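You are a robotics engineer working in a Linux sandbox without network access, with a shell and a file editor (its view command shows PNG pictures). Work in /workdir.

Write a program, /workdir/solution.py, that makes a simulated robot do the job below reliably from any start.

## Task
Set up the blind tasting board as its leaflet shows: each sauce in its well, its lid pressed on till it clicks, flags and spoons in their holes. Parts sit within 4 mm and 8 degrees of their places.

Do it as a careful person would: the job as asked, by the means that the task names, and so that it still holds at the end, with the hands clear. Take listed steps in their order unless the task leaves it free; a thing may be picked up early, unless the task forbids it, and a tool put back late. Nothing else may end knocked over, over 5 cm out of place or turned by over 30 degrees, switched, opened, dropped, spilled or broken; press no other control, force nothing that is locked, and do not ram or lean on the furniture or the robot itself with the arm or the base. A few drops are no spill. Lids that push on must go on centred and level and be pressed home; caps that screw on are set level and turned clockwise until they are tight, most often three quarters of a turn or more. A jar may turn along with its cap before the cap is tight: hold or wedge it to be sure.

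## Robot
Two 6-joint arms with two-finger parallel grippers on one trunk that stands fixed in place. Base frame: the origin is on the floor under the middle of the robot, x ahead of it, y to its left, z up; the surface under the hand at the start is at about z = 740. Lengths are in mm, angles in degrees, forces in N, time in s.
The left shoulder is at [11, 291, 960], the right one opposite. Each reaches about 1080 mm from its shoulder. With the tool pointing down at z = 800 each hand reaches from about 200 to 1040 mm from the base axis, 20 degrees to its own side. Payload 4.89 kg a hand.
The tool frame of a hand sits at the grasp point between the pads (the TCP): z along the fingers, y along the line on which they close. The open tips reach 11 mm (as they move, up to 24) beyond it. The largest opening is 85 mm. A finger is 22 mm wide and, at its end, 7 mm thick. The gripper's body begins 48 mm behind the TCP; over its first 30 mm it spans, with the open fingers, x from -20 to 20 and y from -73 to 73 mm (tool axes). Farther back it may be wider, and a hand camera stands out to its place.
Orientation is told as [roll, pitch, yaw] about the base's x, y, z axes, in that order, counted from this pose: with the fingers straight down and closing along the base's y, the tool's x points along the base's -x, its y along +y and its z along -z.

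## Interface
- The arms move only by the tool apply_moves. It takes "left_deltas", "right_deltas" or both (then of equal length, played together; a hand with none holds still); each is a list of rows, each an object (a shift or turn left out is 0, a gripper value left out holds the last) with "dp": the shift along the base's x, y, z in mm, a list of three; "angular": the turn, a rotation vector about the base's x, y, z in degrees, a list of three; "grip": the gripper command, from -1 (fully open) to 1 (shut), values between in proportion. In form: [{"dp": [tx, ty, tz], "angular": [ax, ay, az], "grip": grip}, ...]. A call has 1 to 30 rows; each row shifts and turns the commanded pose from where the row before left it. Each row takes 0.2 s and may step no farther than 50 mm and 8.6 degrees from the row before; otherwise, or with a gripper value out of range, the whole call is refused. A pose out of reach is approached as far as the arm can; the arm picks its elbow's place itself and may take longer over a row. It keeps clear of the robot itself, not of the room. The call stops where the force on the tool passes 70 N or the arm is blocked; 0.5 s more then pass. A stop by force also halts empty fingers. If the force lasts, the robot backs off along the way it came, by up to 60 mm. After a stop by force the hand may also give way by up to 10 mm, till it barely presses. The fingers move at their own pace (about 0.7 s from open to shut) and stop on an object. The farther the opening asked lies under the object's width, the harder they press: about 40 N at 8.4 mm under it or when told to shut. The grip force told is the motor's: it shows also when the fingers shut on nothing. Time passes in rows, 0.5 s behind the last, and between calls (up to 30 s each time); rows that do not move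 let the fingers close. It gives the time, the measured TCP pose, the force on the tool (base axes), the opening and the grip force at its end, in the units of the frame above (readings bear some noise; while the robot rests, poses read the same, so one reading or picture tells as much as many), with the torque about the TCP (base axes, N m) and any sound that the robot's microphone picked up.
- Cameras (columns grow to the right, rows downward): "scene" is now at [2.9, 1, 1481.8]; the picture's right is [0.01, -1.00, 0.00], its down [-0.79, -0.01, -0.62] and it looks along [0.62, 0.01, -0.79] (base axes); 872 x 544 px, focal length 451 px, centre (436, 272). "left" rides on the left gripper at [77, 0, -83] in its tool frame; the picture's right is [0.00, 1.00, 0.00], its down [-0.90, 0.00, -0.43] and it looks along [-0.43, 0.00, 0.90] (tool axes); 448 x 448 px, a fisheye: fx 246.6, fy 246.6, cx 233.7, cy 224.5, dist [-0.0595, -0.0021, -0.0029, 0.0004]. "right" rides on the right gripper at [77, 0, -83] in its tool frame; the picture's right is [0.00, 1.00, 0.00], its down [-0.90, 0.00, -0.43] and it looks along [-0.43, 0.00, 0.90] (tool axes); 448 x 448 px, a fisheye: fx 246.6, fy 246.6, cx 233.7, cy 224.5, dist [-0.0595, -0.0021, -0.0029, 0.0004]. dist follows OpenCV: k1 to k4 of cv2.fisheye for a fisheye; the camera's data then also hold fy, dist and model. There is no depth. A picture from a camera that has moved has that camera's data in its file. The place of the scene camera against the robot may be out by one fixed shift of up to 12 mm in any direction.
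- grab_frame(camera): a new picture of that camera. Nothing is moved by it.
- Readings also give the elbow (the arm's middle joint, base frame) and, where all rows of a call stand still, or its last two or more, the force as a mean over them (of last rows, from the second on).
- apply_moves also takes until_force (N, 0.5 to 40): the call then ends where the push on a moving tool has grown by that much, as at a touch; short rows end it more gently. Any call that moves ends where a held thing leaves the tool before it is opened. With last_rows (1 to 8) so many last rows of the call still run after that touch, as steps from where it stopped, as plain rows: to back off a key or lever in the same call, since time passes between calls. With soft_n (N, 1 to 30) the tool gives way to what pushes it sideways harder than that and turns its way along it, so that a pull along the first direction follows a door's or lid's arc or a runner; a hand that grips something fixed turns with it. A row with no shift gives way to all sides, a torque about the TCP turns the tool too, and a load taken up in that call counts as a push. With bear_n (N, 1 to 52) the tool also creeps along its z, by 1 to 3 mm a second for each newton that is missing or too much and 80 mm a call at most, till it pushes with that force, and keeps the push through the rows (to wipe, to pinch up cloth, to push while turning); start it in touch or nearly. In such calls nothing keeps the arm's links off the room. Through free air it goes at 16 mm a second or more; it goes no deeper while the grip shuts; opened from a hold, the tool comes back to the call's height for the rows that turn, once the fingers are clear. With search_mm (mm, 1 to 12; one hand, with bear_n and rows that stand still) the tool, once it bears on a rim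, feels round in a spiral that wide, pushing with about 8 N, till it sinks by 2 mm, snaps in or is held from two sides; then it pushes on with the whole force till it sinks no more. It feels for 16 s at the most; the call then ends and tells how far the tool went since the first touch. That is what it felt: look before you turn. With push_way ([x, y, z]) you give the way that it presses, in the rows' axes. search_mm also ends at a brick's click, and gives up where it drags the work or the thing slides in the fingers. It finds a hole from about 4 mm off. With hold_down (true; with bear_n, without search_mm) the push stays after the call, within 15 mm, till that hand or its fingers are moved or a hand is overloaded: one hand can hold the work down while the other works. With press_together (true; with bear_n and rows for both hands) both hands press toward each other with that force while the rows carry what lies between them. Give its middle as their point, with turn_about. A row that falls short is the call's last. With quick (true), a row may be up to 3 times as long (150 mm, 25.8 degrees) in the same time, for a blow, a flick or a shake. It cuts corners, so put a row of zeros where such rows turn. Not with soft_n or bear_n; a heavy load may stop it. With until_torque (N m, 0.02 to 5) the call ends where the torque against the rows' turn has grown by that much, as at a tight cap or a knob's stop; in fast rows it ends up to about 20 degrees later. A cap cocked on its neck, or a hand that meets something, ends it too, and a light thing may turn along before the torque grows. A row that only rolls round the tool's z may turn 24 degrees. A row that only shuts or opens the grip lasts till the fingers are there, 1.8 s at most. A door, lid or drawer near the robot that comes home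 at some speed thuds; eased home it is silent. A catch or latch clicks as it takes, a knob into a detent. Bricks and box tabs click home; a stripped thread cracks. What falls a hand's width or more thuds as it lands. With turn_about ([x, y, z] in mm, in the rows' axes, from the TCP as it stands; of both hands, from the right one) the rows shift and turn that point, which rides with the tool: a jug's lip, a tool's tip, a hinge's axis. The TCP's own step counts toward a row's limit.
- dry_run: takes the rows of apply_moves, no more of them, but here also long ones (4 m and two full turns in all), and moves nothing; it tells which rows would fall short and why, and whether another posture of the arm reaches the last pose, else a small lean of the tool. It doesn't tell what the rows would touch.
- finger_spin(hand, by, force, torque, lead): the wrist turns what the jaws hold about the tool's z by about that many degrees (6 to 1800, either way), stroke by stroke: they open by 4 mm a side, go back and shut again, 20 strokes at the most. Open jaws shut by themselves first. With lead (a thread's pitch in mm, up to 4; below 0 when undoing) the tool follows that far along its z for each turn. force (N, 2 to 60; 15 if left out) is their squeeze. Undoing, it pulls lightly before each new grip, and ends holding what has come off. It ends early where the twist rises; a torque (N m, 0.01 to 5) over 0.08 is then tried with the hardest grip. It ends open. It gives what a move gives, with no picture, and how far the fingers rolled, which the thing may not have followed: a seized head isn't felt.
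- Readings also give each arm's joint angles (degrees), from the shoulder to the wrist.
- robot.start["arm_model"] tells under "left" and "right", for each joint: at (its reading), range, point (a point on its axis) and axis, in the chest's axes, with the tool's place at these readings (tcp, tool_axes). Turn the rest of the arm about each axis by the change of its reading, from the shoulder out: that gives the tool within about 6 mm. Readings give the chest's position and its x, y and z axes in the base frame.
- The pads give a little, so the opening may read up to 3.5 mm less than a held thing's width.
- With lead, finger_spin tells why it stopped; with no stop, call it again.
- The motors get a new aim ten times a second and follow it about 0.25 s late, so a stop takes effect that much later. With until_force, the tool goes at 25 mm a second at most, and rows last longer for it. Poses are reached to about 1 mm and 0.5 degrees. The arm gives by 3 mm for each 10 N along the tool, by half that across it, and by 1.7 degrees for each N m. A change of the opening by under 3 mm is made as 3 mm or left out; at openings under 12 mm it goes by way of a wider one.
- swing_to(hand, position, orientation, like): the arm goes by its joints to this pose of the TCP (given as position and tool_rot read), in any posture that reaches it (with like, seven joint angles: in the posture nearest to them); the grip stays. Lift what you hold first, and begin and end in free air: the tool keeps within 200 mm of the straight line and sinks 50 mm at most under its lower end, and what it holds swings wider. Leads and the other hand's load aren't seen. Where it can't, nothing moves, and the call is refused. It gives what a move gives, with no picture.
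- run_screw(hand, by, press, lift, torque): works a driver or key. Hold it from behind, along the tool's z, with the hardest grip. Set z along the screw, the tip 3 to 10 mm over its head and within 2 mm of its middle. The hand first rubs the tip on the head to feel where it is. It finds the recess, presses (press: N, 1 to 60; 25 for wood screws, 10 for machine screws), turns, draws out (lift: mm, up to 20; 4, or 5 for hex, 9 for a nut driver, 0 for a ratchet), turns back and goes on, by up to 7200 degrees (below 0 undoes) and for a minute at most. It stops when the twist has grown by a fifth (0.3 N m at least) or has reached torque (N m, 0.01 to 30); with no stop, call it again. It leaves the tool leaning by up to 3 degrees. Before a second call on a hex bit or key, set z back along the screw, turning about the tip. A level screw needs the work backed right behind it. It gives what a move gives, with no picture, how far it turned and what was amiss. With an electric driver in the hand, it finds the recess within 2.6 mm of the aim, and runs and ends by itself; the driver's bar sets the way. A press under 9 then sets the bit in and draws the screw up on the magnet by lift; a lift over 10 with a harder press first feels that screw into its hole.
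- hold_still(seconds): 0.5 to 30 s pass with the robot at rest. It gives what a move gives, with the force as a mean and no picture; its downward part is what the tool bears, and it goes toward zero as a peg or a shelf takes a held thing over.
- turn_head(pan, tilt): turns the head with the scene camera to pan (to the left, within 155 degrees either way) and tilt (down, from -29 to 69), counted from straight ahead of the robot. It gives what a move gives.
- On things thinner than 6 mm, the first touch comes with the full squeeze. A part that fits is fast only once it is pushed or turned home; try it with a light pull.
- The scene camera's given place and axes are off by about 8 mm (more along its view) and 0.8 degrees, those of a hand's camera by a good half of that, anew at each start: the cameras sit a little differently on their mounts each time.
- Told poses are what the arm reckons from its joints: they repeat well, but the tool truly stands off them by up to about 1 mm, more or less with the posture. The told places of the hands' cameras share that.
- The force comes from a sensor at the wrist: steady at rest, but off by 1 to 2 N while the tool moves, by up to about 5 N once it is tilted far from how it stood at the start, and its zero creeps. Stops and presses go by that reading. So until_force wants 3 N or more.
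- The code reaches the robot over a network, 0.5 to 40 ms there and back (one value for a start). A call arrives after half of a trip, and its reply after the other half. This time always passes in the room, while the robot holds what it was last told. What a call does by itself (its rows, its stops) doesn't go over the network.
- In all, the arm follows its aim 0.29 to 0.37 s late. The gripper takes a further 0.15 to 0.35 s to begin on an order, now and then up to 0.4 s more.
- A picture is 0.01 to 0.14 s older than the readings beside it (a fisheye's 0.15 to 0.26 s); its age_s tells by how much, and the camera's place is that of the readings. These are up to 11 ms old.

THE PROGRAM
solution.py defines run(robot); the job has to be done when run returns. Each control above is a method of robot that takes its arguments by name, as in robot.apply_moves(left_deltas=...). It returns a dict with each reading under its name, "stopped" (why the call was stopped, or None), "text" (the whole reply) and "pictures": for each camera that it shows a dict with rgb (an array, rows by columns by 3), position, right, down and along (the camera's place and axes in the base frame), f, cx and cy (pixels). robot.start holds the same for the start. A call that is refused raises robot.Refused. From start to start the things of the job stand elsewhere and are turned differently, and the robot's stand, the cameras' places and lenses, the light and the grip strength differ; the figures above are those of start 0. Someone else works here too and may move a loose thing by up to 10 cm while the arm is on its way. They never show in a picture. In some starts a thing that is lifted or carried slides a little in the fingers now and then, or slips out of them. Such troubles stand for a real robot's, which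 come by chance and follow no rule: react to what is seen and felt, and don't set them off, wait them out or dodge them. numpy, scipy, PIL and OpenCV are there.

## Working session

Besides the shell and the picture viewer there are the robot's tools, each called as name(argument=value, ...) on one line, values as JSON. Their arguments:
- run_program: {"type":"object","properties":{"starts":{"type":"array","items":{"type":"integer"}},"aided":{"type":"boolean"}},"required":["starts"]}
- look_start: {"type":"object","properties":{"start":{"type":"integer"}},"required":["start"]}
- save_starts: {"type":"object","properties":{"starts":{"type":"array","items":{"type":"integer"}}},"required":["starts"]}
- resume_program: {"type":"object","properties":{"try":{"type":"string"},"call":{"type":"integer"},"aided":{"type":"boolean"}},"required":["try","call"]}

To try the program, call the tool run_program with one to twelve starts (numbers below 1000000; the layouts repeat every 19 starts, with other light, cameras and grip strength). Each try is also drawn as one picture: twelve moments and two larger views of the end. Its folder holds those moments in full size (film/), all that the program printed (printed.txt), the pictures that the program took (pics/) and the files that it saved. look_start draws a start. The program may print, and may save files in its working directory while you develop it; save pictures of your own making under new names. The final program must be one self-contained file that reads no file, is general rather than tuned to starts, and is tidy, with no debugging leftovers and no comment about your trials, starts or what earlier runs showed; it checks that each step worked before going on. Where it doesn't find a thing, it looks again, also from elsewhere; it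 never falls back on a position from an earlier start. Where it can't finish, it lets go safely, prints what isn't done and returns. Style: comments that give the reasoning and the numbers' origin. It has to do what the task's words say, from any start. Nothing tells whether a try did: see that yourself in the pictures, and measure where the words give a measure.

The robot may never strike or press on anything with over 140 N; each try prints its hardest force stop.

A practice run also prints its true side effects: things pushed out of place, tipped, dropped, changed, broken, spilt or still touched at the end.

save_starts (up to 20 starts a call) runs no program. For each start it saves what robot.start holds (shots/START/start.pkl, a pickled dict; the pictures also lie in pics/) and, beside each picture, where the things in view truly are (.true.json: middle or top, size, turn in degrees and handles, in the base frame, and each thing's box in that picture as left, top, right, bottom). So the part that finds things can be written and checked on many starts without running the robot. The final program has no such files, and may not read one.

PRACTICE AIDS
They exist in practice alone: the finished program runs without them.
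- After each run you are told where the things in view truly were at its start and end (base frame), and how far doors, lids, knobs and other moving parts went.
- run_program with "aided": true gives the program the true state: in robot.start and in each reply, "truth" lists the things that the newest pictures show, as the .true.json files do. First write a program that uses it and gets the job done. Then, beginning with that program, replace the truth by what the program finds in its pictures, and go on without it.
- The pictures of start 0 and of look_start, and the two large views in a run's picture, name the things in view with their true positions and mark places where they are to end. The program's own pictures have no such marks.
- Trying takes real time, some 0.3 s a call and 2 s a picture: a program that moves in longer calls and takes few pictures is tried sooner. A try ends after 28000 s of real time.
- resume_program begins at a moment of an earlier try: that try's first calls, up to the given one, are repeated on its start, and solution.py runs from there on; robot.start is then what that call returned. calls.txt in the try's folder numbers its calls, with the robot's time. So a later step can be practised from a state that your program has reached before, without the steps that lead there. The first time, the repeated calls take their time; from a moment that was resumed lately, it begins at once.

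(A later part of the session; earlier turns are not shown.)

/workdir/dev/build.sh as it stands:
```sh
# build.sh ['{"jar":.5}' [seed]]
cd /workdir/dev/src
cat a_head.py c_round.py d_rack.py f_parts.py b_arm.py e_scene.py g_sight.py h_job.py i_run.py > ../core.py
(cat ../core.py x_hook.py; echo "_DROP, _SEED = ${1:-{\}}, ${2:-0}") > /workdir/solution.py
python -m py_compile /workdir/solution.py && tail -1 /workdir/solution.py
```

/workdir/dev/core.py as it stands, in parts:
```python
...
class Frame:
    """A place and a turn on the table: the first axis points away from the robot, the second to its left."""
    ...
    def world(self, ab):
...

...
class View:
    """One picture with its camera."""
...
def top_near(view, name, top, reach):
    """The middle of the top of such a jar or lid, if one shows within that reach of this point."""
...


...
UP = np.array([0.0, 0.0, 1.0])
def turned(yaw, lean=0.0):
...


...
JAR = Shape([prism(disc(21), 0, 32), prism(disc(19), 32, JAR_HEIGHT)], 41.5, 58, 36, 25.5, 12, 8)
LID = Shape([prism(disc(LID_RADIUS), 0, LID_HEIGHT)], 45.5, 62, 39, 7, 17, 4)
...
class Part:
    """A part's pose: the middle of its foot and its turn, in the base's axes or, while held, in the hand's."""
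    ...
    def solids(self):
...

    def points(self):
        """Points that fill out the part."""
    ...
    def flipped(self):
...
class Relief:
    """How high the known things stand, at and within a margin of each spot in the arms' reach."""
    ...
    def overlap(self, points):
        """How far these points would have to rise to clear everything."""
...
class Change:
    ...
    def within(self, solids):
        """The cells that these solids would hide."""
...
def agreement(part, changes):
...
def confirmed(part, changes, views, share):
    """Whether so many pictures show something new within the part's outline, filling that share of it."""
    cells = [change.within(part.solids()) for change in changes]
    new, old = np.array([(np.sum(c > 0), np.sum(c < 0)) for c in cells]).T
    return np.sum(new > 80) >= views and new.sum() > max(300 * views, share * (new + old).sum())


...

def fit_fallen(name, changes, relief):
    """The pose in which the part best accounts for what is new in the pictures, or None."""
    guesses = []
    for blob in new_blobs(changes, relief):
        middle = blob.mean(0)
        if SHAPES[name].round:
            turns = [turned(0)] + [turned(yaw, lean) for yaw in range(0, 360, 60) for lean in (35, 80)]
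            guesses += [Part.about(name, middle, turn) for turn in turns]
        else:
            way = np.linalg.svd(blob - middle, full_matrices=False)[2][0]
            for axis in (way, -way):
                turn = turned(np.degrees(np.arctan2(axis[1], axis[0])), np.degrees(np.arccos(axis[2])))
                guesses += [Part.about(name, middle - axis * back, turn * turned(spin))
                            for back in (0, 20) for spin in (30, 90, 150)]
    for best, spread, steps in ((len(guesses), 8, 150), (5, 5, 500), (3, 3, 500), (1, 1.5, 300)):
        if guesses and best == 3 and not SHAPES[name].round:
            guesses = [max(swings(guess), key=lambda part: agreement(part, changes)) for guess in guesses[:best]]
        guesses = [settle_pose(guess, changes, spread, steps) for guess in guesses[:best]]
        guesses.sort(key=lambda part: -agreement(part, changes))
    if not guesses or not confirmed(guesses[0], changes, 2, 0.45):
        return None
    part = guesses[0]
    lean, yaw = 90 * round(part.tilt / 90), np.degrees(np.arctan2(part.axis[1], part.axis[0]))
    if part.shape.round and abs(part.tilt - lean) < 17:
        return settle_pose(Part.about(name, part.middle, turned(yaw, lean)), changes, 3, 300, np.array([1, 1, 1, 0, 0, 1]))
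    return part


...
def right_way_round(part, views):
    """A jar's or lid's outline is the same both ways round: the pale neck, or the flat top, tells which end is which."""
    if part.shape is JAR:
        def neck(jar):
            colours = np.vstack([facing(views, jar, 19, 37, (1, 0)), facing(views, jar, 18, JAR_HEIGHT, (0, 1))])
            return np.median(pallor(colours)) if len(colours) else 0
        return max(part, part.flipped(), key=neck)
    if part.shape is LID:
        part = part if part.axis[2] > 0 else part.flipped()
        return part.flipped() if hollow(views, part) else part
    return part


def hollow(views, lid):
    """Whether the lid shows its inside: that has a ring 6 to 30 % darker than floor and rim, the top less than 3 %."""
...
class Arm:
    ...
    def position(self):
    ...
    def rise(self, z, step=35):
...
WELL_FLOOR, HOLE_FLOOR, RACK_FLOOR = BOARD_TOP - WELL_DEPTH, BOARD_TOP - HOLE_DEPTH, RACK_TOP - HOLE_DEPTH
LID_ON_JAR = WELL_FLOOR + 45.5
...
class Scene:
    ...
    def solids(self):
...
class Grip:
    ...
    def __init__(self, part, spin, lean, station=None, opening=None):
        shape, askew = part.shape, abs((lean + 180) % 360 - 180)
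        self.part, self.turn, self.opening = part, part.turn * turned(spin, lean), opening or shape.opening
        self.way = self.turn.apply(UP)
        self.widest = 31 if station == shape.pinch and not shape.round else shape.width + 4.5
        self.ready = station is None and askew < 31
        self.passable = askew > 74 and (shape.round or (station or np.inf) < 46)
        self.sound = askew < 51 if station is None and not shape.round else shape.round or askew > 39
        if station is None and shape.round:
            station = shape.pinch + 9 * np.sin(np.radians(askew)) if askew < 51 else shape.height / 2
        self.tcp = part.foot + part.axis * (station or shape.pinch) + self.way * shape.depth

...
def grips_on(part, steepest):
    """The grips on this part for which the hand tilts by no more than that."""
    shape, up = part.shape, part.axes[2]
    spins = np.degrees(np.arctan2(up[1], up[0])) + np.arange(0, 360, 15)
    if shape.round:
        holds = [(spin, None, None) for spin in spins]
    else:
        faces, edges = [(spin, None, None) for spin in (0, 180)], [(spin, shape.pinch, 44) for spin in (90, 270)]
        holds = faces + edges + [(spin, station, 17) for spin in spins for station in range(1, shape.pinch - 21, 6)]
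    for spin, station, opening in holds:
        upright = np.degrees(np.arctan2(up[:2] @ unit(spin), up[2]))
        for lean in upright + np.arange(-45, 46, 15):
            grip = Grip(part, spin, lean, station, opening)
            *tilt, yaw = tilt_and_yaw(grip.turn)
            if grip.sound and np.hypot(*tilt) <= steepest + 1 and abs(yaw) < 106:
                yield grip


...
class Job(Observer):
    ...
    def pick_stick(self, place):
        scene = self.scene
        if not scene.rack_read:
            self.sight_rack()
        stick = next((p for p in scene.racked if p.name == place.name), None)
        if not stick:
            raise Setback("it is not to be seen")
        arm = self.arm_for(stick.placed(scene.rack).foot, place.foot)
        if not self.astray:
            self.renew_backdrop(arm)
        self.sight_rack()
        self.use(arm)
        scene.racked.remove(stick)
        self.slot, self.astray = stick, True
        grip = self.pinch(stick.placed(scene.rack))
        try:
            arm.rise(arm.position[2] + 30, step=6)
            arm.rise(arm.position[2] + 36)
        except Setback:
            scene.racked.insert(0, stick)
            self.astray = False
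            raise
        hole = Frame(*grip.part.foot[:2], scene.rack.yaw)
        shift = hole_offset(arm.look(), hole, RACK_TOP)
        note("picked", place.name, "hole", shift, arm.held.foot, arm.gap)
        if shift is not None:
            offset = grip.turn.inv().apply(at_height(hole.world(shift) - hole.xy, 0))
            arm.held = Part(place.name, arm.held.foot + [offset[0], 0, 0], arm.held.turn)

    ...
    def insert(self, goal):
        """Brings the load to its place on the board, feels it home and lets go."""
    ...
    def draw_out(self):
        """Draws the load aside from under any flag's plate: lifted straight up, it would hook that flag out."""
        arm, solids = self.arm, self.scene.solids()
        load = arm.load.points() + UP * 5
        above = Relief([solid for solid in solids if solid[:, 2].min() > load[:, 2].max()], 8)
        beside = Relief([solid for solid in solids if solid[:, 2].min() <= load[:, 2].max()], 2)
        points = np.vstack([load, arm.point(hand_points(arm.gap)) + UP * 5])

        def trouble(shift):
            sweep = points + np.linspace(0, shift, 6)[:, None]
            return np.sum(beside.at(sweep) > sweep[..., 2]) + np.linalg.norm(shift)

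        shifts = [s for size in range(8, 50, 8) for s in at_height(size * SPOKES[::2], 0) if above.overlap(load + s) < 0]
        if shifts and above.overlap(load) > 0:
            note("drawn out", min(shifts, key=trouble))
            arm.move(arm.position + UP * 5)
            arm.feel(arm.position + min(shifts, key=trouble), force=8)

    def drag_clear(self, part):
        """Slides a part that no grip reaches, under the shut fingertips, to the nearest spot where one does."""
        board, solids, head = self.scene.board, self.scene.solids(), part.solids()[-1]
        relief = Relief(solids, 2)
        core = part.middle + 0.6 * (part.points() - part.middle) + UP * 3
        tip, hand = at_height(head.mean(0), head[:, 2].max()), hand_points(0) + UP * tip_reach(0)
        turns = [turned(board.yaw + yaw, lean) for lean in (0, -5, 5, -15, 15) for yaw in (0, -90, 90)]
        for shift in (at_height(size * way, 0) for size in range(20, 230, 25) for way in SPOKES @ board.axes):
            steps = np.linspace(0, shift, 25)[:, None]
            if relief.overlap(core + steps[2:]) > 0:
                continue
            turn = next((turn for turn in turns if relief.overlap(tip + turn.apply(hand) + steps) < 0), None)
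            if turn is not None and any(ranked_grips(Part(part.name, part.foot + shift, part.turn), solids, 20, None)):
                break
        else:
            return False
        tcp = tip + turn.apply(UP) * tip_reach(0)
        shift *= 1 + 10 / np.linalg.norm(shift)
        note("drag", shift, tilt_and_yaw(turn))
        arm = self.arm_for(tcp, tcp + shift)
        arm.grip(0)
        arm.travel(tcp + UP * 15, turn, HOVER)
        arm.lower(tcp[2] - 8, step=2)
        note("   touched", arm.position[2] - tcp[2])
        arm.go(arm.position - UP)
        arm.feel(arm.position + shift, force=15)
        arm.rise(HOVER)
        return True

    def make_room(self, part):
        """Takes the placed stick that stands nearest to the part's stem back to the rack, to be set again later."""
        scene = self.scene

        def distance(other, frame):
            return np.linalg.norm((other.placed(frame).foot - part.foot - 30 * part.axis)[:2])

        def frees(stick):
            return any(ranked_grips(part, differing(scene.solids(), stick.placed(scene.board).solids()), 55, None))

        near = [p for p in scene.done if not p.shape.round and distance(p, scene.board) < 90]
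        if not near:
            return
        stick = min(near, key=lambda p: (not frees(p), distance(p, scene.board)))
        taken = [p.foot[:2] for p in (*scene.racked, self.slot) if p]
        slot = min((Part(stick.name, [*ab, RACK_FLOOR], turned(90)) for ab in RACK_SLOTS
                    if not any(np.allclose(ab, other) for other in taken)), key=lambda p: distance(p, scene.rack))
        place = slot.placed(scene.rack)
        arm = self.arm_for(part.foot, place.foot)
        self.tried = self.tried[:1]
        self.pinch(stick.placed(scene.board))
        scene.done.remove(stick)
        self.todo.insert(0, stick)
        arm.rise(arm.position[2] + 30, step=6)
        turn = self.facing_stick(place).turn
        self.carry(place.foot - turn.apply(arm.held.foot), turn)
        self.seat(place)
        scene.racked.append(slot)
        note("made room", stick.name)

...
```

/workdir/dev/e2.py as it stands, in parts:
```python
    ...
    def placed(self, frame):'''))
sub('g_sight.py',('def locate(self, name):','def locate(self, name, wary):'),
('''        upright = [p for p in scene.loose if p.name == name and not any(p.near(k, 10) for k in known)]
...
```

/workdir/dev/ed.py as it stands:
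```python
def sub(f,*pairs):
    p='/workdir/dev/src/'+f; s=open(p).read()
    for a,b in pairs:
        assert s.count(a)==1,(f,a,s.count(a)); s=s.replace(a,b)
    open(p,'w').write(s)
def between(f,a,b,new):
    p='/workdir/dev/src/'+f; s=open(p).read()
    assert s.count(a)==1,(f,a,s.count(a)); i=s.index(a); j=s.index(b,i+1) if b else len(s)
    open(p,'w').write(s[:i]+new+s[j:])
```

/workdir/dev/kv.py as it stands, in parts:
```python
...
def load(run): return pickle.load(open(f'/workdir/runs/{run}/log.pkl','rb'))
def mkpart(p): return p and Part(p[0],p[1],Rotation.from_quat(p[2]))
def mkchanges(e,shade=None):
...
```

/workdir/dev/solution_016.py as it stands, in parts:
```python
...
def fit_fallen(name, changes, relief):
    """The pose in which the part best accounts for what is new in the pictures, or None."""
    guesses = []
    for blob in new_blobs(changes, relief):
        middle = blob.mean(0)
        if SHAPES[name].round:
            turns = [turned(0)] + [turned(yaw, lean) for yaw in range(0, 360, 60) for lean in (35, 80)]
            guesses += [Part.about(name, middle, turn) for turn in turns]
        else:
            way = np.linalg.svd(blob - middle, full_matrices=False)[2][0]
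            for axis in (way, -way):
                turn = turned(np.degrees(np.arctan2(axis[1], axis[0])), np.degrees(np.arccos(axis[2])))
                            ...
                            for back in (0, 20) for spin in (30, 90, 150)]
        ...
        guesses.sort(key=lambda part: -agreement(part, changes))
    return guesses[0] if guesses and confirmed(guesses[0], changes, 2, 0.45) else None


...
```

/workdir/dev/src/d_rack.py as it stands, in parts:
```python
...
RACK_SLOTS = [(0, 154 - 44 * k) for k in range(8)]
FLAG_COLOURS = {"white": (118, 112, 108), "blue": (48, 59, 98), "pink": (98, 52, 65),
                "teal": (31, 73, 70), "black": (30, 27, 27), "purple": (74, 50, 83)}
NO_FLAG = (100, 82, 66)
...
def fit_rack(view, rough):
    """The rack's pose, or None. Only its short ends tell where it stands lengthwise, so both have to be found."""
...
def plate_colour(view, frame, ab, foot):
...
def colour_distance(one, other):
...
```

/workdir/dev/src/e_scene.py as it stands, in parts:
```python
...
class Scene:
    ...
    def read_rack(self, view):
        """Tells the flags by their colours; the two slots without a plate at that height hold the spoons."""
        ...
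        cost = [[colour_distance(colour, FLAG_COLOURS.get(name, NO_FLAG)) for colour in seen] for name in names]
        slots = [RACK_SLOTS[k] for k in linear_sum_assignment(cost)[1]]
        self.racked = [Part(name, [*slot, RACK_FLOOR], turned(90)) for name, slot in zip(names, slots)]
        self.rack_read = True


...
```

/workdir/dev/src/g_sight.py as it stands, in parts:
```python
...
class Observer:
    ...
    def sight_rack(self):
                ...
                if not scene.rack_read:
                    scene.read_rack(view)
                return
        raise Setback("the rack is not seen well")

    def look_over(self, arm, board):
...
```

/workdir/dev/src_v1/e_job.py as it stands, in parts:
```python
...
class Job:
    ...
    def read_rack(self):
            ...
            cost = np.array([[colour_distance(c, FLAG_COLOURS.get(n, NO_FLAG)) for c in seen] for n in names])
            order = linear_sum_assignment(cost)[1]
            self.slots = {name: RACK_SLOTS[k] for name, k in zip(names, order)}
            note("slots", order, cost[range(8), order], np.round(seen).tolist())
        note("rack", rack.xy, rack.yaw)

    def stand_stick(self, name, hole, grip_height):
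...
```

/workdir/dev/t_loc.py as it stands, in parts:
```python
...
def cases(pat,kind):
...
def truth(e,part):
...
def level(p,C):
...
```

```bash
cd /workdir/dev; python - <<'E'
from kv import *
D=pickle.load(open('racks.pkl','rb'))
names=[*FLAG_COLOURS,'spoon','spoon']; R=[]
for d in D:
    if d['k']!=1: continue
    v=View(*d['view']); f=fit_rack(v,Frame(*d['ref'])); row=[]
    for db in (0,4,-4,13):
        g=Frame(*f.world((0,db)),f.yaw)
        seen=[plate_colour(v,g,s,RACK_FLOOR) for s in RACK_SLOTS]
        cost=np.array([[colour_distance(c,FLAG_COLOURS.get(n,NO_FLAG)) for c in seen] for n in names]); a=linear_sum_assignment(cost)[1]
        c=cost[range(8),a]; best=c.sum(); alt=[]
        for i in range(6):
            k=cost.copy(); k[i,a[i]]=9; r=linear_sum_assignment(k); alt.append(k[r].sum()-best)
        row.append((''.join(map(str,a[:6])),round(float(c[:6].max()),2),round(float(min(alt)),2)))
    print(d['run'][2:3]+d['run'][9:],*row)
E
```

```text
820 ('503241', 0.23, 0.31) ('503241', 0.33, 0.29) ('503241', 0.22, 0.28) ('103265', 0.81, 0.0)
821 ('503241', 0.17, 0.36) ('503241', 0.3, 0.23) ('503241', 0.23, 0.31) ('103264', 0.75, 0.02)
822 ('503241', 0.23, 0.35) ('503241', 0.3, 0.21) ('503241', 0.24, 0.3) ('103245', 0.79, 0.01)
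823 ('503241', 0.29, 0.34) ('503241', 0.34, 0.39) ('503241', 0.31, 0.18) ('403261', 0.81, 0.04)
824 ('503241', 0.2, 0.34) ('503241', 0.29, 0.25) ('503241', 0.17, 0.29) ('503241', 0.8, 0.0)
825 ('503241', 0.26, 0.32) ('503241', 0.34, 0.26) ('503241', 0.26, 0.33) ('503241', 0.79, 0.01)
826 ('503241', 0.28, 0.3) ('503241', 0.34, 0.18) ('503241', 0.27, 0.4) ('103265', 0.82, 0.0)
827 ('503241', 0.16, 0.39) ('503241', 0.3, 0.24) ('503241', 0.16, 0.37) ('503261', 0.85, 0.03)
828 ('503241', 0.21, 0.32) ('503241', 0.31, 0.25) ('503241', 0.21, 0.39) ('103265', 0.8, 0.0)
829 ('503241', 0.21, 0.33) ('503241', 0.28, 0.27) ('503241', 0.22, 0.32) ('103246', 0.74, 0.01)
922 ('503241', 0.21, 0.42) ('503241', 0.28, 0.3) ('503241', 0.21, 0.36) ('103274', 0.74, 0.01)
925 ('503241', 0.16, 0.34) ('503241', 0.27, 0.27) ('503241', 0.17, 0.3) ('103264', 0.72, 0.01)
929 ('503241', 0.17, 0.41) ('503241', 0.25, 0.33) ('503241', 0.19, 0.38) ('503241', 0.74, 0.01)
022 ('503241', 0.21, 0.4) ('503241', 0.33, 0.26) ('503241', 0.19, 0.4) ('103275', 0.77, 0.0)
025 ('503241', 0.21, 0.27) ('503241', 0.31, 0.18) ('503241', 0.21, 0.22) ('103264', 0.77, 0.03)
029 ('503241', 0.17, 0.41) ('503241', 0.24, 0.37) ('503241', 0.18, 0.37) ('503241', 0.75, 0.03)
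130 ('503241', 0.14, 0.35) ('503241', 0.26, 0.24) ('503241', 0.2, 0.32) ('103264', 0.81, 0.03)
131 ('503241', 0.19, 0.39) ('503241', 0.29, 0.24) ('503241', 0.18, 0.32) ('103264', 0.86, 0.0)
132 ('503241', 0.22, 0.38) ('503241', 0.3, 0.23) ('503241', 0.24, 0.33) ('103264', 0.79, 0.03)
133 ('503241', 0.17, 0.36) ('503241', 0.27, 0.29) ('503241', 0.16, 0.32) ('103265', 0.77, 0.02)
134 ('503241', 0.23, 0.35) ('503241', 0.34, 0.19) ('503241', 0.23, 0.38) ('103265', 0.84, 0.01)
135 ('503241', 0.26, 0.33) ('503241', 0.3, 0.26) ('503241', 0.26, 0.3) ('503261', 0.74, 0.02)
136 ('503241', 0.15, 0.29) ('503241', 0.28, 0.17) ('503241', 0.21, 0.23) ('103264', 0.78, 0.01)
137 ('503241', 0.25, 0.33) ('503241', 0.35, 0.18) ('503241', 0.24, 0.33) ('503261', 0.81, 0.01)
138 ('503241', 0.22, 0.29) ('503241', 0.3, 0.23) ('503241', 0.2, 0.3) ('503241', 0.81, 0.01)
139 ('503241', 0.22, 0.26) ('503241', 0.28, 0.27) ('503241', 0.22, 0.23) ('103264', 0.78, 0.03)
231 ('503241', 0.21, 0.4) ('503241', 0.29, 0.26) ('503241', 0.22, 0.31) ('103265', 0.84, 0.0)
232 ('503241', 0.22, 0.38) ('503241', 0.29, 0.25) ('503241', 0.23, 0.31) ('103265', 0.79, 0.0)
233 ('503241', 0.15, 0.34) ('503241', 0.28, 0.27) ('503241', 0.18, 0.3) ('503261', 0.77, 0.0)
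234 ('503241', 0.2, 0.37) ('503241', 0.29, 0.27) ('503241', 0.17, 0.39) ('503261', 0.78, 0.0)
235 ('503241', 0.21, 0.3) ('503241', 0.27, 0.27) ('503241', 0.21, 0.26) ('503261', 0.77, 0.0)
237 ('503241', 0.22, 0.4) ('503241', 0.35, 0.21) ('503241', 0.2, 0.36) ('503241', 0.86, 0.01)
240 ('503241', 0.13, 0.37) ('503241', 0.29, 0.23) ('503241', 0.14, 0.31) ('103264', 0.8, 0.01)
241 ('503241', 0.2, 0.33) ('503241', 0.32, 0.18) ('503241', 0.18, 0.39) ('103274', 0.73, 0.0)
```

```bash
cd /workdir/dev; cat > e5.py <<'E'
from ed import *
sub('e_scene.py',('''        slots = [RACK_SLOTS[k] for k in linear_sum_assignment(cost)[1]]
        self.racked = [Part(name, [*slot, RACK_FLOOR], turned(90)) for name, slot in zip(names, slots)]
        self.rack_read = True
''','''        order = linear_sum_assignment(cost)[1]
        self.rack_read = all(row[k] < 0.55 for row, k in zip(cost[:len(FLAG_COLOURS)], order))
        if self.rack_read:
            self.racked = [Part(name, [*RACK_SLOTS[k], RACK_FLOOR], turned(90)) for name, k in zip(names, order)]
'''))
sub('g_sight.py',('''                    scene.read_rack(view)
                return
''','''                    scene.read_rack(view)
                if scene.rack_read:
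                    return
'''))
E
python e5.py; cd ../runs; sed -n '/===== the mayonnaise/,/===== the burger/p' 022_start34/notes.txt | cut -c1-260 | head -16; sed -n '/===== the lid of the ketchup/,/===== the lid of the mus/p' 022_start31/notes.txt | cut -c1-260 | sed -n '1,8p;24,50p';  sed -n '/===== the mustard/,/===== the barb/p' 022_start41/notes.txt | cut -c1-220 | grep -v SETB | head -32; cd ../dev; python kc.py 022_34:382 022_31:490 022_41:152 022_41:1309
```

```text
[269] ===== the mayonnaise jar
[288] grip right cost 11.41 ready True passable False [ 0.  0. 30.] [  0.    0.  -37.5] 42
[296] load [-1.15 -0.22  0.  ] 16.07 0.85
[302] load [ 1.03 -0.15  0.  ] 16.78 0.96
[304] FORCED DROP mayonnaise row 0 of 1 end [419.03  45.61 777.9 ]
[306] SETBACK place mayonnaise it slipped out of the fingers
[330] locate mayonnaise (array([419.73,  45.32, 774.17]), 'tilt', 180, 'axis', array([ 0.,  0., -1.])) extra [] TRUTH [([420.0, 45.0, 774.0], 0, 169.0)]
[331] grip left cost 22.35 ready False passable True [ 0.    0.   -1.09] [-0.   0.   8.5] 41
[336] rescued 41.3 [-0.67  0.    9.37]
[339] meet -4.0 [-75.   0.  15.] [75. -0. 90.]
[346] taken over 41.5 [3.5, -1.1, -0.5]
[350] SETBACK place mayonnaise it has to be put down and taken anew
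[356] put down (-70, -270) 35 -2.09
[382] locate mayonnaise (array([ 581.83, -123.04,  762.31]), 'tilt', 180, 'axis', array([-0., -0., -1.])) extra [] TRUTH [([381.0, -132.0, 760.0], 180, 81.0)]
[384] grip right cost 21.95 ready False passable True [-0.   -0.   58.49] [-0.  -0.   8.5] 46
[390] SETBACK place mayonnaise the fingers did not close on it
[436] ===== the lid of the ketchup jar
[453] grip left cost 15.01 ready True passable False [ -0.  -0. -45.] [  0.   0. -24.] 66
[461] load [-0.35  0.41  0.  ] 22.52 1.0
[463] FORCED DROP lid row 11 of 19 end [483.14  46.02 806.7 ]
[465] SETBACK place lid it slipped out of the fingers
[490] locate lid (array([412.97,  95.41, 775.2 ]), 'tilt', 26, 'axis', array([-0.44, -0.01,  0.9 ])) extra [] TRUTH [([490.0, 344.0, 746.0], 0, -58.0)]
[491] drag [-23.78  18.29   0.  ] [ 0.    0.   -0.07]
[495]    touched -8.7
[631]    touched -7.01
[634] SETBACK place lid it lies out of reach
[659] locate lid (array([413.52,  95.69, 775.91]), 'tilt', 25, 'axis', array([-0.43,  0.03,  0.9 ])) extra [] TRUTH [([490.0, 344.0, 746.0], 0, -58.0)]
[661] grip left cost 29.62 ready True passable False [ 10.3  -19.11 -61.68] [  2.09   0.   -25.83] 2
[665] touch 1.9
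[668] SETBACK place lid the fingers did not close on it
[694] locate lid (array([415.85,  96.74, 775.53]), 'tilt', 22, 'axis', array([-0.37, -0.  ,  0.93])) extra [] TRUTH [([490.0, 344.0, 746.0], 0, -58.0)]
[696] grip left cost 37.44 ready True passable False [ -9.9  -15.96  58.18] [  1.72  -0.   -25.6 ] 2
[700] touch 0.31
[703] SETBACK place lid the fingers did not close on it
[728] locate lid (array([417.98,  95.46, 776.56]), 'tilt', 19, 'axis', array([-0.32,  0.04,  0.95])) extra [] TRUTH [([490.0, 344.0, 746.0], 0, -58.0)]
[730] grip left cost 17.72 ready True passable False [  2.56 -17.86  98.14] [ -0.68   0.   -24.76] 29
[736] SETBACK place lid the fingers did not close on it
[762] locate lid (array([423.47,  95.74, 773.93]), 'tilt', 0, 'axis', array([0., 0., 1.])) extra [] TRUTH [([490.0, 344.0, 746.0], 0, -58.0)]
[764] grip left cost 2.63 ready True passable False [-0.   -0.   78.96] [  0.   0. -24.] 36
[769] rescued 45.2 [  1.05   0.   -24.57]
[769] drawn out [15.45 -4.14  0.  ]
[772] SETBACK place lid it has to be put down and taken anew
[778] put down (-70, -270) 35 2.13
[806] locate lid (array([ 379.8 , -131.93,  747.79]), 'tilt', 0, 'axis', array([0., 0., 1.])) extra [array([ 380.36, -131.21,  746.  ])] TRUTH [([490.0, 344.0, 746.0], 0, -58.0)]
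[813] grip right cost 12.67 ready True passable False [0. 0. 0.] [  0.   0. -24.] 75
[822] load [-1.17  0.56  0.  ] 22.65 0.92
[828] load [ 0.49 -0.2   0.  ] 22.84 0.96
[830] lowered 0.8 aim [0.17 0.01]
[836] seen [ 0.56 -0.18  0.  ]
[840] press from 1.1
[843]    pressed -0.3 13.2 True
[95] ===== the mustard jar
[113] grip right cost 3.29 ready True passable False [0. 0. 0.] [  0.    0.  -37.5] 69
[122] load [0.32 0.57 0.  ] 17.21 0.94
[124] FORCED DROP mustard row 16 of 26 end [433.51  37.27 778.1 ]
[152] locate mustard (array([493.56, -70.2 , 763.16]), 'tilt', 90, 'axis', array([ 0.8 , -0.59,  0.  ])) extra [] TRUTH [([494.0, -71.0, 761.0], 90, 54.0)]
[153] drag [   0.08 -105.      0.  ] [0.   0.   0.05]
[157]    touched -1.16
[185] locate mustard (array([494.62, -72.39, 762.31]), 'tilt', 90, 'axis', array([ 0.83, -0.56,  0.  ])) extra [] TRUTH [([494.0, -73.0, 761.0], 90, 56.0)]
[186] drag [   0.08 -105.      0.  ] [0.   0.   0.05]
[190]    touched -0.31
[218] locate mustard (array([493.37, -79.26, 763.46]), 'tilt', 90, 'axis', array([ 0.89, -0.46,  0.  ])) extra [] TRUTH [([493.0, -80.0, 761.0], 90, 63.0)]
[219] drag [-10.38 -79.32   0.  ] [0.   0.   0.05]
[223]    touched -0.86
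[252] locate mustard (array([495.01, -81.4 , 763.55]), 'tilt', 90, 'axis', array([ 0.88, -0.47,  0.  ])) extra [] TRUTH [([494.0, -82.0, 761.0], 90, 62.0)]
[253] drag [-10.38 -79.32   0.  ] [0.   0.   0.05]
[257]    touched -1.35
[285] locate mustard (array([494.06, -87.86, 763.28]), 'tilt', 90, 'axis', array([ 0.88, -0.47,  0.  ])) extra [] TRUTH [([493.0, -88.0, 761.0], 90, 62.0)]
[286] drag [ 7.74 28.98  0.  ] [0.   0.   0.05]
[290]    touched -1.18
[321] locate mustard (array([494.23, -71.33, 763.03]), 'tilt', 90, 'axis', array([ 0.88, -0.47,  0.  ])) extra [] TRUTH [([494.0, -72.0, 761.0], 90, 62.0)]
[322] drag [  7.22 -54.52   0.  ] [0.   0.   0.05]
[326]    touched -1.03
[355] locate mustard (array([492.37, -79.53, 763.48]), 'tilt', 90, 'axis', array([ 0.92, -0.4 ,  0.  ])) extra [] TRUTH [([492.0, -80.0, 761.0], 90, 67.0)]
[356] drag [  3.94 -29.74   0.  ] [0.   0.   0.05]
[360]    touched -1.38
[389] locate mustard (array([491.59, -87.84, 762.86]), 'tilt', 90, 'axis', array([ 0.96, -0.29,  0.  ])) extra [] TRUTH [([491.0, -88.0, 761.0], 90, 74.0)]
[390] grip right cost 39.19 ready False passable True [ -0.     0.   -16.65] [-20.5  -0.  -12. ] 8
[395] rescued 41.2 [-20.86  -0.   -12.94]
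[398] meet -14.0 [45. -0. 90.] [-45.   0.   0.]
[405] taken over 41.2 [-0.9, 7.1, 0.1]
[415] put down (-70, 210) 35 0.8
[441] upright [332.23 248.63 760.5 ]
```

View /workdir/dev/m1.png

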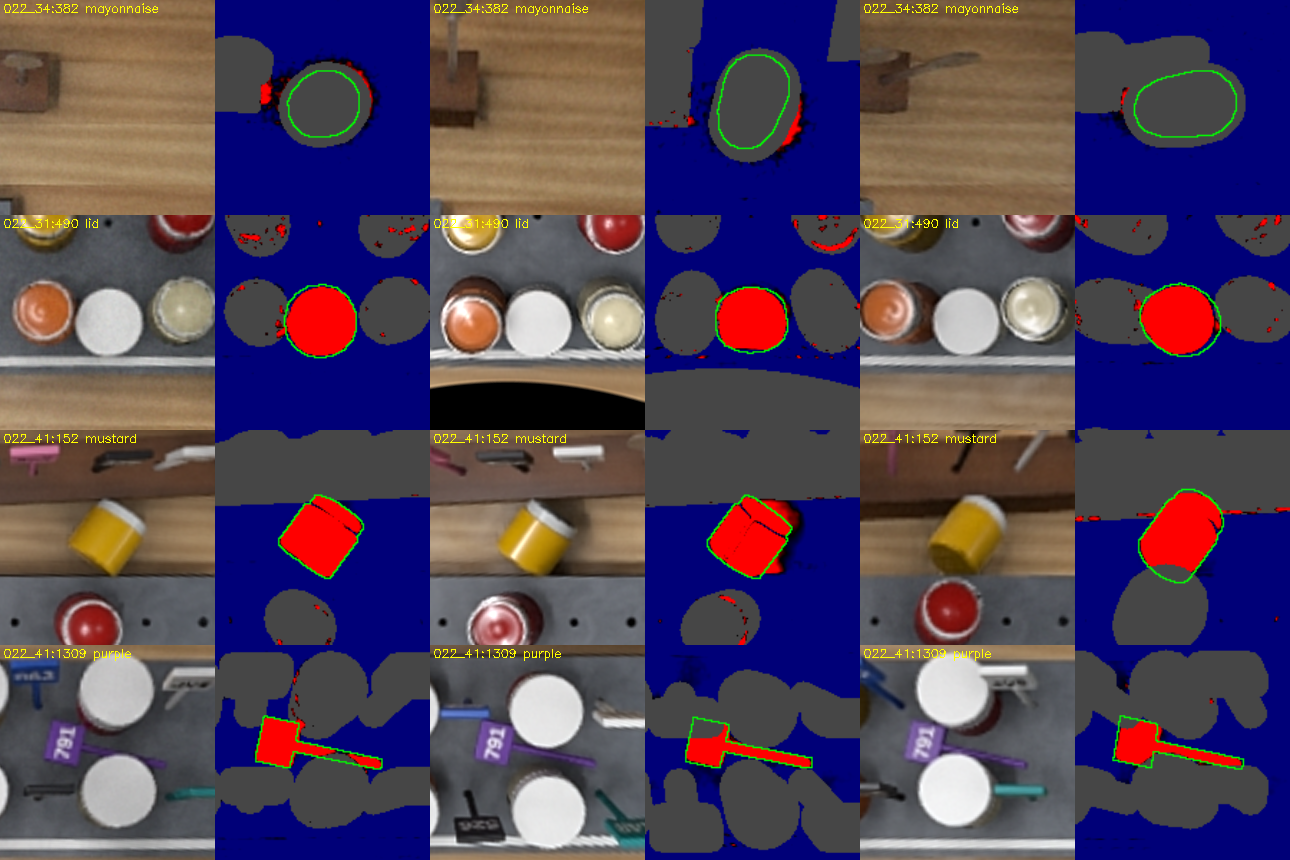

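```bash
cd /workdir/runs; sed -n '/===== the purple/,/===== the back/p' 022_start41/notes.txt | cut -c1-170 | head -32; cd ../dev; python kv.py 022_start34 382 "[381,-132,760]"
```

```text
[1268] ===== the purple flag
[1272] rack -25 [-0.04  0.17] -0.0
[1280] picked purple hole [0.39 0.02] [  0.4   0.  -86. ] 4.8
[1281] FORCED DROP purple row 9 of 14 end [370.05  87.97 777.8 ]
[1283] SETBACK place purple it slipped out of the fingers
[1309] locate purple (array([400.28, -52.44, 769.92]), 'tilt', 88, 'axis', array([0.2 , 0.98, 0.03])) extra [] TRUTH [([401.0, -53.0, 769.0], 90, -12.0)]
[1324] lowered 0.1 aim [0.22 0.4 ]
[1326] made room teal
[1326] SETBACK place purple it lies out of reach
[1351] locate purple (array([400.  , -52.35, 770.  ]), 'tilt', 88, 'axis', array([0.21, 0.98, 0.03])) extra [] TRUTH [([401.0, -53.0, 769.0], 90, -12.0)]
[1357] STOP stopped in row 6 (right hand): the held thing left the tool; the commanded pose is now the measured one
[1358] SETBACK place purple it slipped out of the fingers
[1381] locate purple (array([400.21, -52.4 , 770.04]), 'tilt', 88, 'axis', array([0.21, 0.98, 0.03])) extra [] TRUTH [([401.0, -53.0, 769.0], 90, -12.0)]
[1397] lowered 0.1 aim [-0.49 -0.15]
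[1399] made room black
[1399] SETBACK place purple it lies out of reach
[1424] locate purple (array([400.26, -52.42, 769.77]), 'tilt', 89, 'axis', array([0.2 , 0.98, 0.02])) extra [] TRUTH [([401.0, -53.0, 769.0], 90, -12.0)]
[1440] lowered 0.0 aim [-0.02 -0.11]
[1442] made room blue
[1442] SETBACK place purple it lies out of reach
[1465] locate purple (array([400.48, -52.51, 769.45]), 'tilt', 89, 'axis', array([0.22, 0.98, 0.02])) extra [] TRUTH [([401.0, -53.0, 769.0], 90, -12.0)]
[1466] SETBACK place purple it lies out of reach
[1490] locate purple (array([400.14, -52.5 , 769.69]), 'tilt', 89, 'axis', array([0.21, 0.98, 0.02])) extra [] TRUTH [([401.0, -53.0, 769.0], 90, -12.0)]
[1491] SETBACK place purple it lies out of reach
[1514] locate purple (array([400.15, -52.51, 769.82]), 'tilt', 88, 'axis', array([0.22, 0.98, 0.03])) extra [] TRUTH [([401.0, -53.0, 769.0], 90, -12.0)]
[1515] SETBACK place purple it lies out of reach
[1539] locate purple (array([400.38, -52.33, 769.68]), 'tilt', 90, 'axis', array([ 0.22,  0.98, -0.  ])) extra [] TRUTH [([401.0, -53.0, 769.0], 90, -12.0)]
[1540] SETBACK place purple it lies out of reach
[1563] locate purple (array([400.44, -52.42, 769.58]), 'tilt', 90, 'axis', array([ 0.22,  0.98, -0.  ])) extra [] TRUTH [([401.0, -53.0, 769.0], 90, -12.0)]
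[1564] SETBACK place purple it lies out of reach
[1586] locate purple (array([400.52, -52.41, 769.74]), 'tilt', 89, 'axis', array([0.22, 0.97, 0.01])) extra [] TRUTH [([401.0, -53.0, 769.0], 90, -12.0)]
[1587] SETBACK place purple it lies out of reach
```

View /workdir/dev/m1.png

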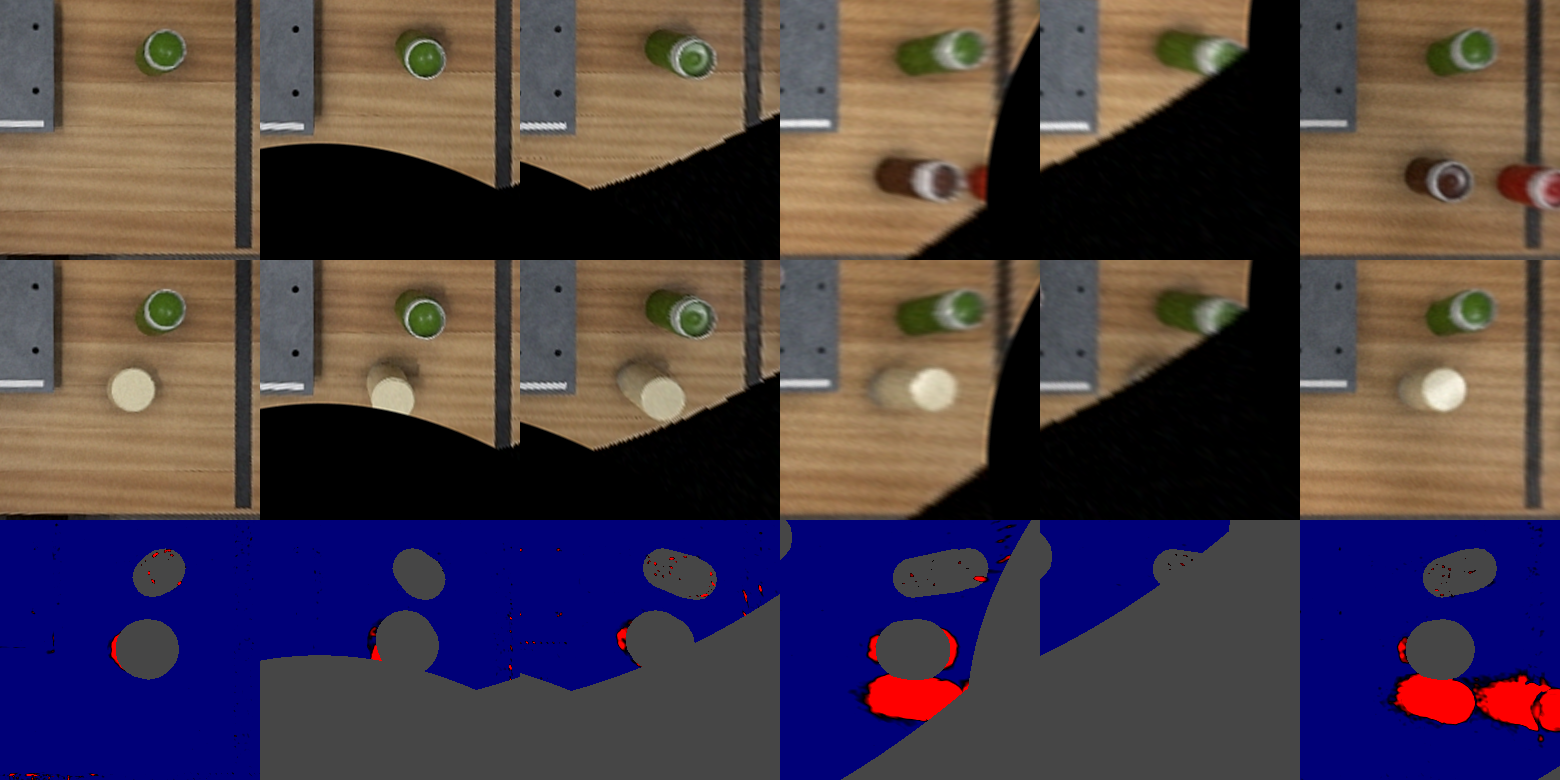

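```bash
cd /workdir/dev; cat > e6.py <<'E'
from ed import *
sub('f_parts.py',('''    if part.shape is JAR:
        def neck(jar):''','''    part = part.flipped() if part.shape.round and part.axis[2] < 0 else part
    if part.shape is JAR and not any(top_near(view, part.name, part.top, 6) for view in views if part.tilt < 20):
        def neck(jar):'''),
('''    if part.shape is LID:
        part = part if part.axis[2] > 0 else part.flipped()
        return part.flipped() if hollow(views, part) else part
    return part
''','''    return part.flipped() if part.shape is LID and hollow(views, part) else part
'''),
('''    new, old = np.array([(np.sum(c > 0), np.sum(c < 0)) for c in cells]).T
    return np.sum(new > 80) >= views and new.sum() > max(300 * views, share * (new + old).sum())''',
'''    new, old, total = np.array([(np.sum(c > 0), np.sum(c < 0), len(c)) for c in cells]).T
    return np.sum(new > 80) >= views and new.sum() > max(0.12 * total.sum(), share * (new + old).sum())'''))
sub('e_scene.py',('''        faces, edges = [(spin, None, None) for spin in (0, 180)], [(spin, shape.pinch, 44) for spin in (90, 270)]
''','''        faces = [(spin, None, None) for spin in (0, 180)]
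        edges = [(spin, shape.pinch + out, opening) for spin in (90, 270) for out, opening in ((0, 44), (7, 38))]
'''),('self.widest = 31 if station == shape.pinch and not shape.round','self.widest = 31 if (station or 0) >= shape.pinch'))
sub('i_run.py',('''        above = Relief([solid for solid in solids if solid[:, 2].min() > load[:, 2].max()], 8)
''','''        above = Relief([solid for solid in solids if solid[:, 2].min() > max(load[:, 2].max(), LID_ON_JAR)], 8)
'''),
('''        core = part.middle + 0.6 * (part.points() - part.middle) + UP * 3
''','''        core = 0.6 * head + 0.4 * head.mean(0) + UP * 3
'''),
('''            if relief.overlap(core + steps[2:]) > 0:
''','''            if relief.overlap(core + steps[2:]) > 0 or relief.overlap(part.middle + UP * 3 + steps[-1]) > 0:
'''),
('''        scene.done.remove(stick)
        self.todo.insert(0, stick)
        arm.rise(arm.position[2] + 30, step=6)
''','''        arm.rise(arm.position[2] + 30, step=6)
        scene.done.remove(stick)
        self.todo.insert(0, stick)
'''))
E
python e6.py; bash build.sh; cat > t_lvl.py <<'E'
from t_loc import *
np.set_printoptions(precision=1,suppress=True,linewidth=200)
src=open('core.py').read(); i=src.index('def fit_fallen'); j=src.index('    part = guesses[0]',i)
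exec(src[i:j].replace('fit_fallen','fit_free')+'    return guesses[0]\n')
for pat in ('015*','016*','018*','021*','022*'):
  last=None
  for run,e in cases(pat,'round'):
    old=mkpart(e['part'])
    if old and last and last[0]==run and np.linalg.norm(last[1]-old.middle)<3: continue
    last=old and (run,old.middle)
    C,V=mkchanges(e); p=fit_free(e['name'],C,Relief(e['solids'],0))
    if not p: print(run[:3]+run[9:],e['n'],e['name'],None,'old',old and old.middle); continue
    q=level(p,C); T=truth(e,q); r=right_way_round(q,V); cells=np.concatenate([c.within(q.solids()) for c in C])
    print(run[:3]+run[9:],e['n'],e['name'][:6],q.middle,'free t%.0f'%p.tilt,'ratio %.3f'%(agreement(q,C)/agreement(p,C)),'share %.2f'%np.mean(cells>0),'way',round(r.tilt),'| T',T and (round(np.linalg.norm(T[0]-q.middle)),T[1]),flush=True)
E
python t_lvl.py 2>&1 | tail -70
```

```text
_DROP, _SEED = {}, 0
01616 351 relish None old None
01616 444 lid [540.8  70.4 762.3] free t57 ratio 0.694 share 0.90 way 90 | T (360, 0)
01616 487 lid [ 383.9 -131.2  747.9] free t7 ratio 0.990 share 0.81 way 180 | T (477, 0)
01616 651 lid [462.3 297.9 751.3] free t16 ratio 0.981 share 0.60 way 0 | T (148, 0)
01616 860 lid None old [494.   37.4 764.6]
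01617 225 barbecue None old [254.2  55.2 764.4]
01617 266 barbecue None old None
Traceback (most recent call last):
  File "/workdir/dev/t_lvl.py", line 13, in <module>
    q=level(p,C); T=truth(e,q); r=right_way_round(q,V); cells=np.concatenate([c.within(q.solids()) for c in C])
                                  ~~~~~~~~~~~~~~~^^^^^
  File "/workdir/dev/core.py", line 722, in right_way_round
    if part.shape is JAR and not any(top_near(view, part.name, part.top, 6) for view in views if part.tilt < 20):
                                 ~~~^^^^^^^^^^^^^^^^^^^^^^^^^^^^^^^^^^^^^^^^^^^^^^^^^^^^^^^^^^^^^^^^^^^^^^^^^^^^
ValueError: The truth value of an array with more than one element is ambiguous. Use a.any() or a.all()
```

```bash
cd /workdir/dev; python - <<'E'
from ed import *
sub('f_parts.py',('''    if part.shape is JAR and not any(top_near(view, part.name, part.top, 6) for view in views if part.tilt < 20):
''','''    if part.shape is JAR:
        if part.tilt < 20 and any(top_near(view, part.name, part.top, 6) is not None for view in views):
            return part

'''))
E
bash build.sh; python t_lvl.py 2>&1 | tail -70
```

```text
_DROP, _SEED = {}, 0
01616 444 lid [540.8  70.4 762.3] free t57 ratio 0.694 share 0.90 way 90 | T (360, 0)
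01616 487 lid [ 383.9 -131.2  747.9] free t7 ratio 0.990 share 0.81 way 180 | T (477, 0)
01616 651 lid [462.3 297.9 751.3] free t16 ratio 0.981 share 0.60 way 0 | T (148, 0)
01616 860 lid None old [494.   37.4 764.6]
01617 225 barbecue None old [254.2  55.2 764.4]
01617 266 barbecue None old None
01617 411 mayonn [ 489.7 -151.2  764.7] free t12 ratio 0.976 share 0.75 way 0 | T (5, 0)
01617 453 mayonn [247.   54.6 762.2] free t6 ratio 1.003 share 0.15 way 0 | T (2, 0)
01617 597 relish None old [ 382.3 -237.7  764.7]
01617 640 relish [ 326.7 -183.3  760.7] free t2 ratio 0.997 share 0.66 way 0 | T (2, 0)
01617 847 lid [433.3 201.9 783.5] free t32 ratio 0.955 share 0.66 way 0 | T (114, 0)
01618 109 ketchup None old [ 313.1 -123.4  765.3]
01618 149 ketchu [ 334.3 -169.3  760.4] free t2 ratio 1.001 share 0.53 way 0 | T (1, 0)
01618 293 barbec [548.3 -62.9 760. ] free t91 ratio 1.000 share 0.93 way 90 | T (2, 90)
01618 350 barbec [ 384.1 -234.1  760.5] free t5 ratio 0.992 share 0.72 way 0 | T (2, 0)
01618 451 mayonn [ 595.9 -244.3  761.7] free t5 ratio 0.994 share 0.69 way 0 | T (2, 0)
01618 595 relish [453.4 -87.2 786.5] free t2 ratio 0.999 share 0.81 way 0 | T (1, 0)
01618 903 lid [483.8  36.8 795.7] free t4 ratio 0.999 share 0.98 way 0 | T (91, 0)
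01618 1020 lid [487.8 -89.  762.1] free t56 ratio 0.413 share 0.29 way 90 | T (47, 0)
01619 297 burger [ 505.1 -120.9  786.4] free t2 ratio 0.996 share 0.85 way 0 | T (0, 0)
01619 340 burger [ 479.7 -231.8  760.6] free t3 ratio 0.994 share 0.23 way 0 | T (1, 0)
01619 439 relish [639.4 -76.3 768.7] free t51 ratio 0.915 share 0.86 way 90 | T (2, 45)
01619 481 relish [ 481.1 -232.8  760.6] free t2 ratio 0.996 share 0.42 way 0 | T (1, 0)
01619 631 lid [602.6  47.  780. ] free t35 ratio 0.953 share 0.78 way 180 | T (104, 0)
01619 674 lid [ 482.  -231.7  747.4] free t3 ratio 0.997 share 0.80 way 0 | T (210, 0)
01619 784 lid [555.  251.3 749.3] free t12 ratio 0.996 share 0.50 way 0 | T (160, 0)
01821 456 lid [ 533.9 -104.3  795. ] free t4 ratio 0.995 share 0.96 way 0 | T (259, 0)
01821 534 lid [533.2 -12.4 795.1] free t3 ratio 0.999 share 0.97 way 0 | T (1, 0)
01822 150 mustar [438.6  40.2 780.1] free t56 ratio 0.943 share 0.96 way 90 | T (4, 55)
01822 459 lid None old [596.8 -25.9 749.3]
01822 541 lid [434.1 -53.7 803.2] free t1 ratio 1.000 share 0.91 way 180 | T (381, 0)
01822 593 lid [ 330.8 -231.3  749. ] free t7 ratio 0.993 share 0.81 way 0 | T (580, 0)
01822 909 lid [462.4 265.1 749.7] free t2 ratio 1.000 share 0.75 way 0 | T (145, 0)
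01823 584 lid [742.4 224.6 750.7] free t10 ratio 0.981 share 0.64 way 180 | T (202, 0)
01823 665 lid [470.1  87.3 801.7] free t2 ratio 0.997 share 0.87 way 180 | T (112, 0)
01823 716 lid [ 432.9 -182.3  749.4] free t4 ratio 0.994 share 0.81 way 0 | T (210, 0)
01825 527 lid [484.  280.4 795.8] free t9 ratio 0.982 share 0.94 way 0 | T (92, 0)
01826 298 mayonn [430.5  39.6 784.9] free t18 ratio 0.932 share 0.93 way 0 | T (2, 16)
02130 598 lid [340.3 256.1 749.8] free t11 ratio 0.985 share 0.47 way 0 | T (265, 0)
02131 153 mustar [440.4  85.2 789.3] free t93 ratio 0.998 share 0.90 way 90 | T (2, 90)
02131 593 lid [433.2 309.  748.6] free t5 ratio 0.996 share 0.84 way 0 | T (185, 0)
02132 578 lid [434.2 230.5 795.2] free t8 ratio 0.986 share 0.88 way 0 | T (1, 0)
02136 520 lid [314.1 269.3 749.4] free t9 ratio 0.991 share 0.73 way 0 | T (4, 0)
02137 504 lid [287.8 379.7 753.1] free t11 ratio 0.982 share 0.23 way 0 | T (320, 0)
02137 567 lid [288.3 372.2 758.2] free t6 ratio 0.988 share 0.22 way 0 | T (313, 0)
02137 631 lid [287.5 375.  755.6] free t8 ratio 0.979 share 0.24 way 0 | T (316, 0)
02137 662 lid [285.9 366.4 755.3] free t8 ratio 0.992 share 0.26 way 0 | T (311, 0)
02137 725 lid [286.3 360.4 756.2] free t14 ratio 0.990 share 0.27 way 0 | T (306, 0)
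02139 238 mayonn [419.8  -4.6 774.4] free t3 ratio 0.994 share 0.90 way 0 | T (1, 0)
02231 365 relish [469.2   5.2 786.7] free t2 ratio 0.996 share 0.91 way 0 | T (1, 0)
02231 490 lid [413.1  95.7 773.9] free t26 ratio 0.959 share 0.86 way 0 | T (261, 0)
02231 694 lid [416.4  96.5 773.2] free t22 ratio 0.977 share 0.91 way 0 | T (260, 0)
02231 762 lid [423.5  95.7 773.9] free t16 ratio 0.987 share 0.92 way 0 | T (259, 0)
02231 806 lid [ 379.8 -131.9  747.8] free t5 ratio 0.992 share 0.80 way 0 | T (489, 0)
02232 564 lid [433.5 230.  794.9] free t8 ratio 0.986 share 0.88 way 0 | T (0, 0)
02233 620 lid [545.6 327.3 749.6] free t5 ratio 0.992 share 0.60 way 0 | T (4, 0)
02234 198 barbec [420.1  74.7 786.2] free t3 ratio 0.994 share 0.90 way 0 | T (0, 0)
02234 330 mayonn [419.7  45.3 774.2] free t5 ratio 0.991 share 0.89 way 0 | T (0, 0)
02234 382 mayonn [ 581.8 -123.   762.3] free t6 ratio 0.995 share 0.54 way 180 | T (201, 180)
02234 415 mayonn [ 582.8 -125.9  760.7] free t7 ratio 0.994 share 0.54 way 180 | T (202, 180)
02234 479 mayonn [ 581.7 -123.3  762.1] free t5 ratio 0.995 share 0.54 way 180 | T (201, 180)
02237 553 lid [731.5 233.8 750.5] free t5 ratio 0.993 share 0.63 way 0 | T (271, 0)
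02240 607 lid [408.  209.9 751.3] free t2 ratio 1.000 share 0.45 way 0 | T (186, 0)
02241 152 mustar [493.6 -70.2 763.2] free t88 ratio 0.998 share 0.93 way 90 | T (2, 90)
02241 218 mustar [493.4 -79.3 763.5] free t91 ratio 0.999 share 0.93 way 90 | T (3, 90)
02241 285 mustar [494.1 -87.9 763.3] free t89 ratio 0.999 share 0.93 way 90 | T (3, 90)
02241 321 mustar [494.2 -71.3 763. ] free t91 ratio 0.998 share 0.93 way 90 | T (2, 90)
02241 355 mustar [492.4 -79.5 763.5] free t90 ratio 0.997 share 0.92 way 90 | T (3, 90)
02241 389 mustar [491.6 -87.8 762.9] free t76 ratio 0.990 share 0.93 way 90 | T (2, 90)
02241 920 lid None old None
```

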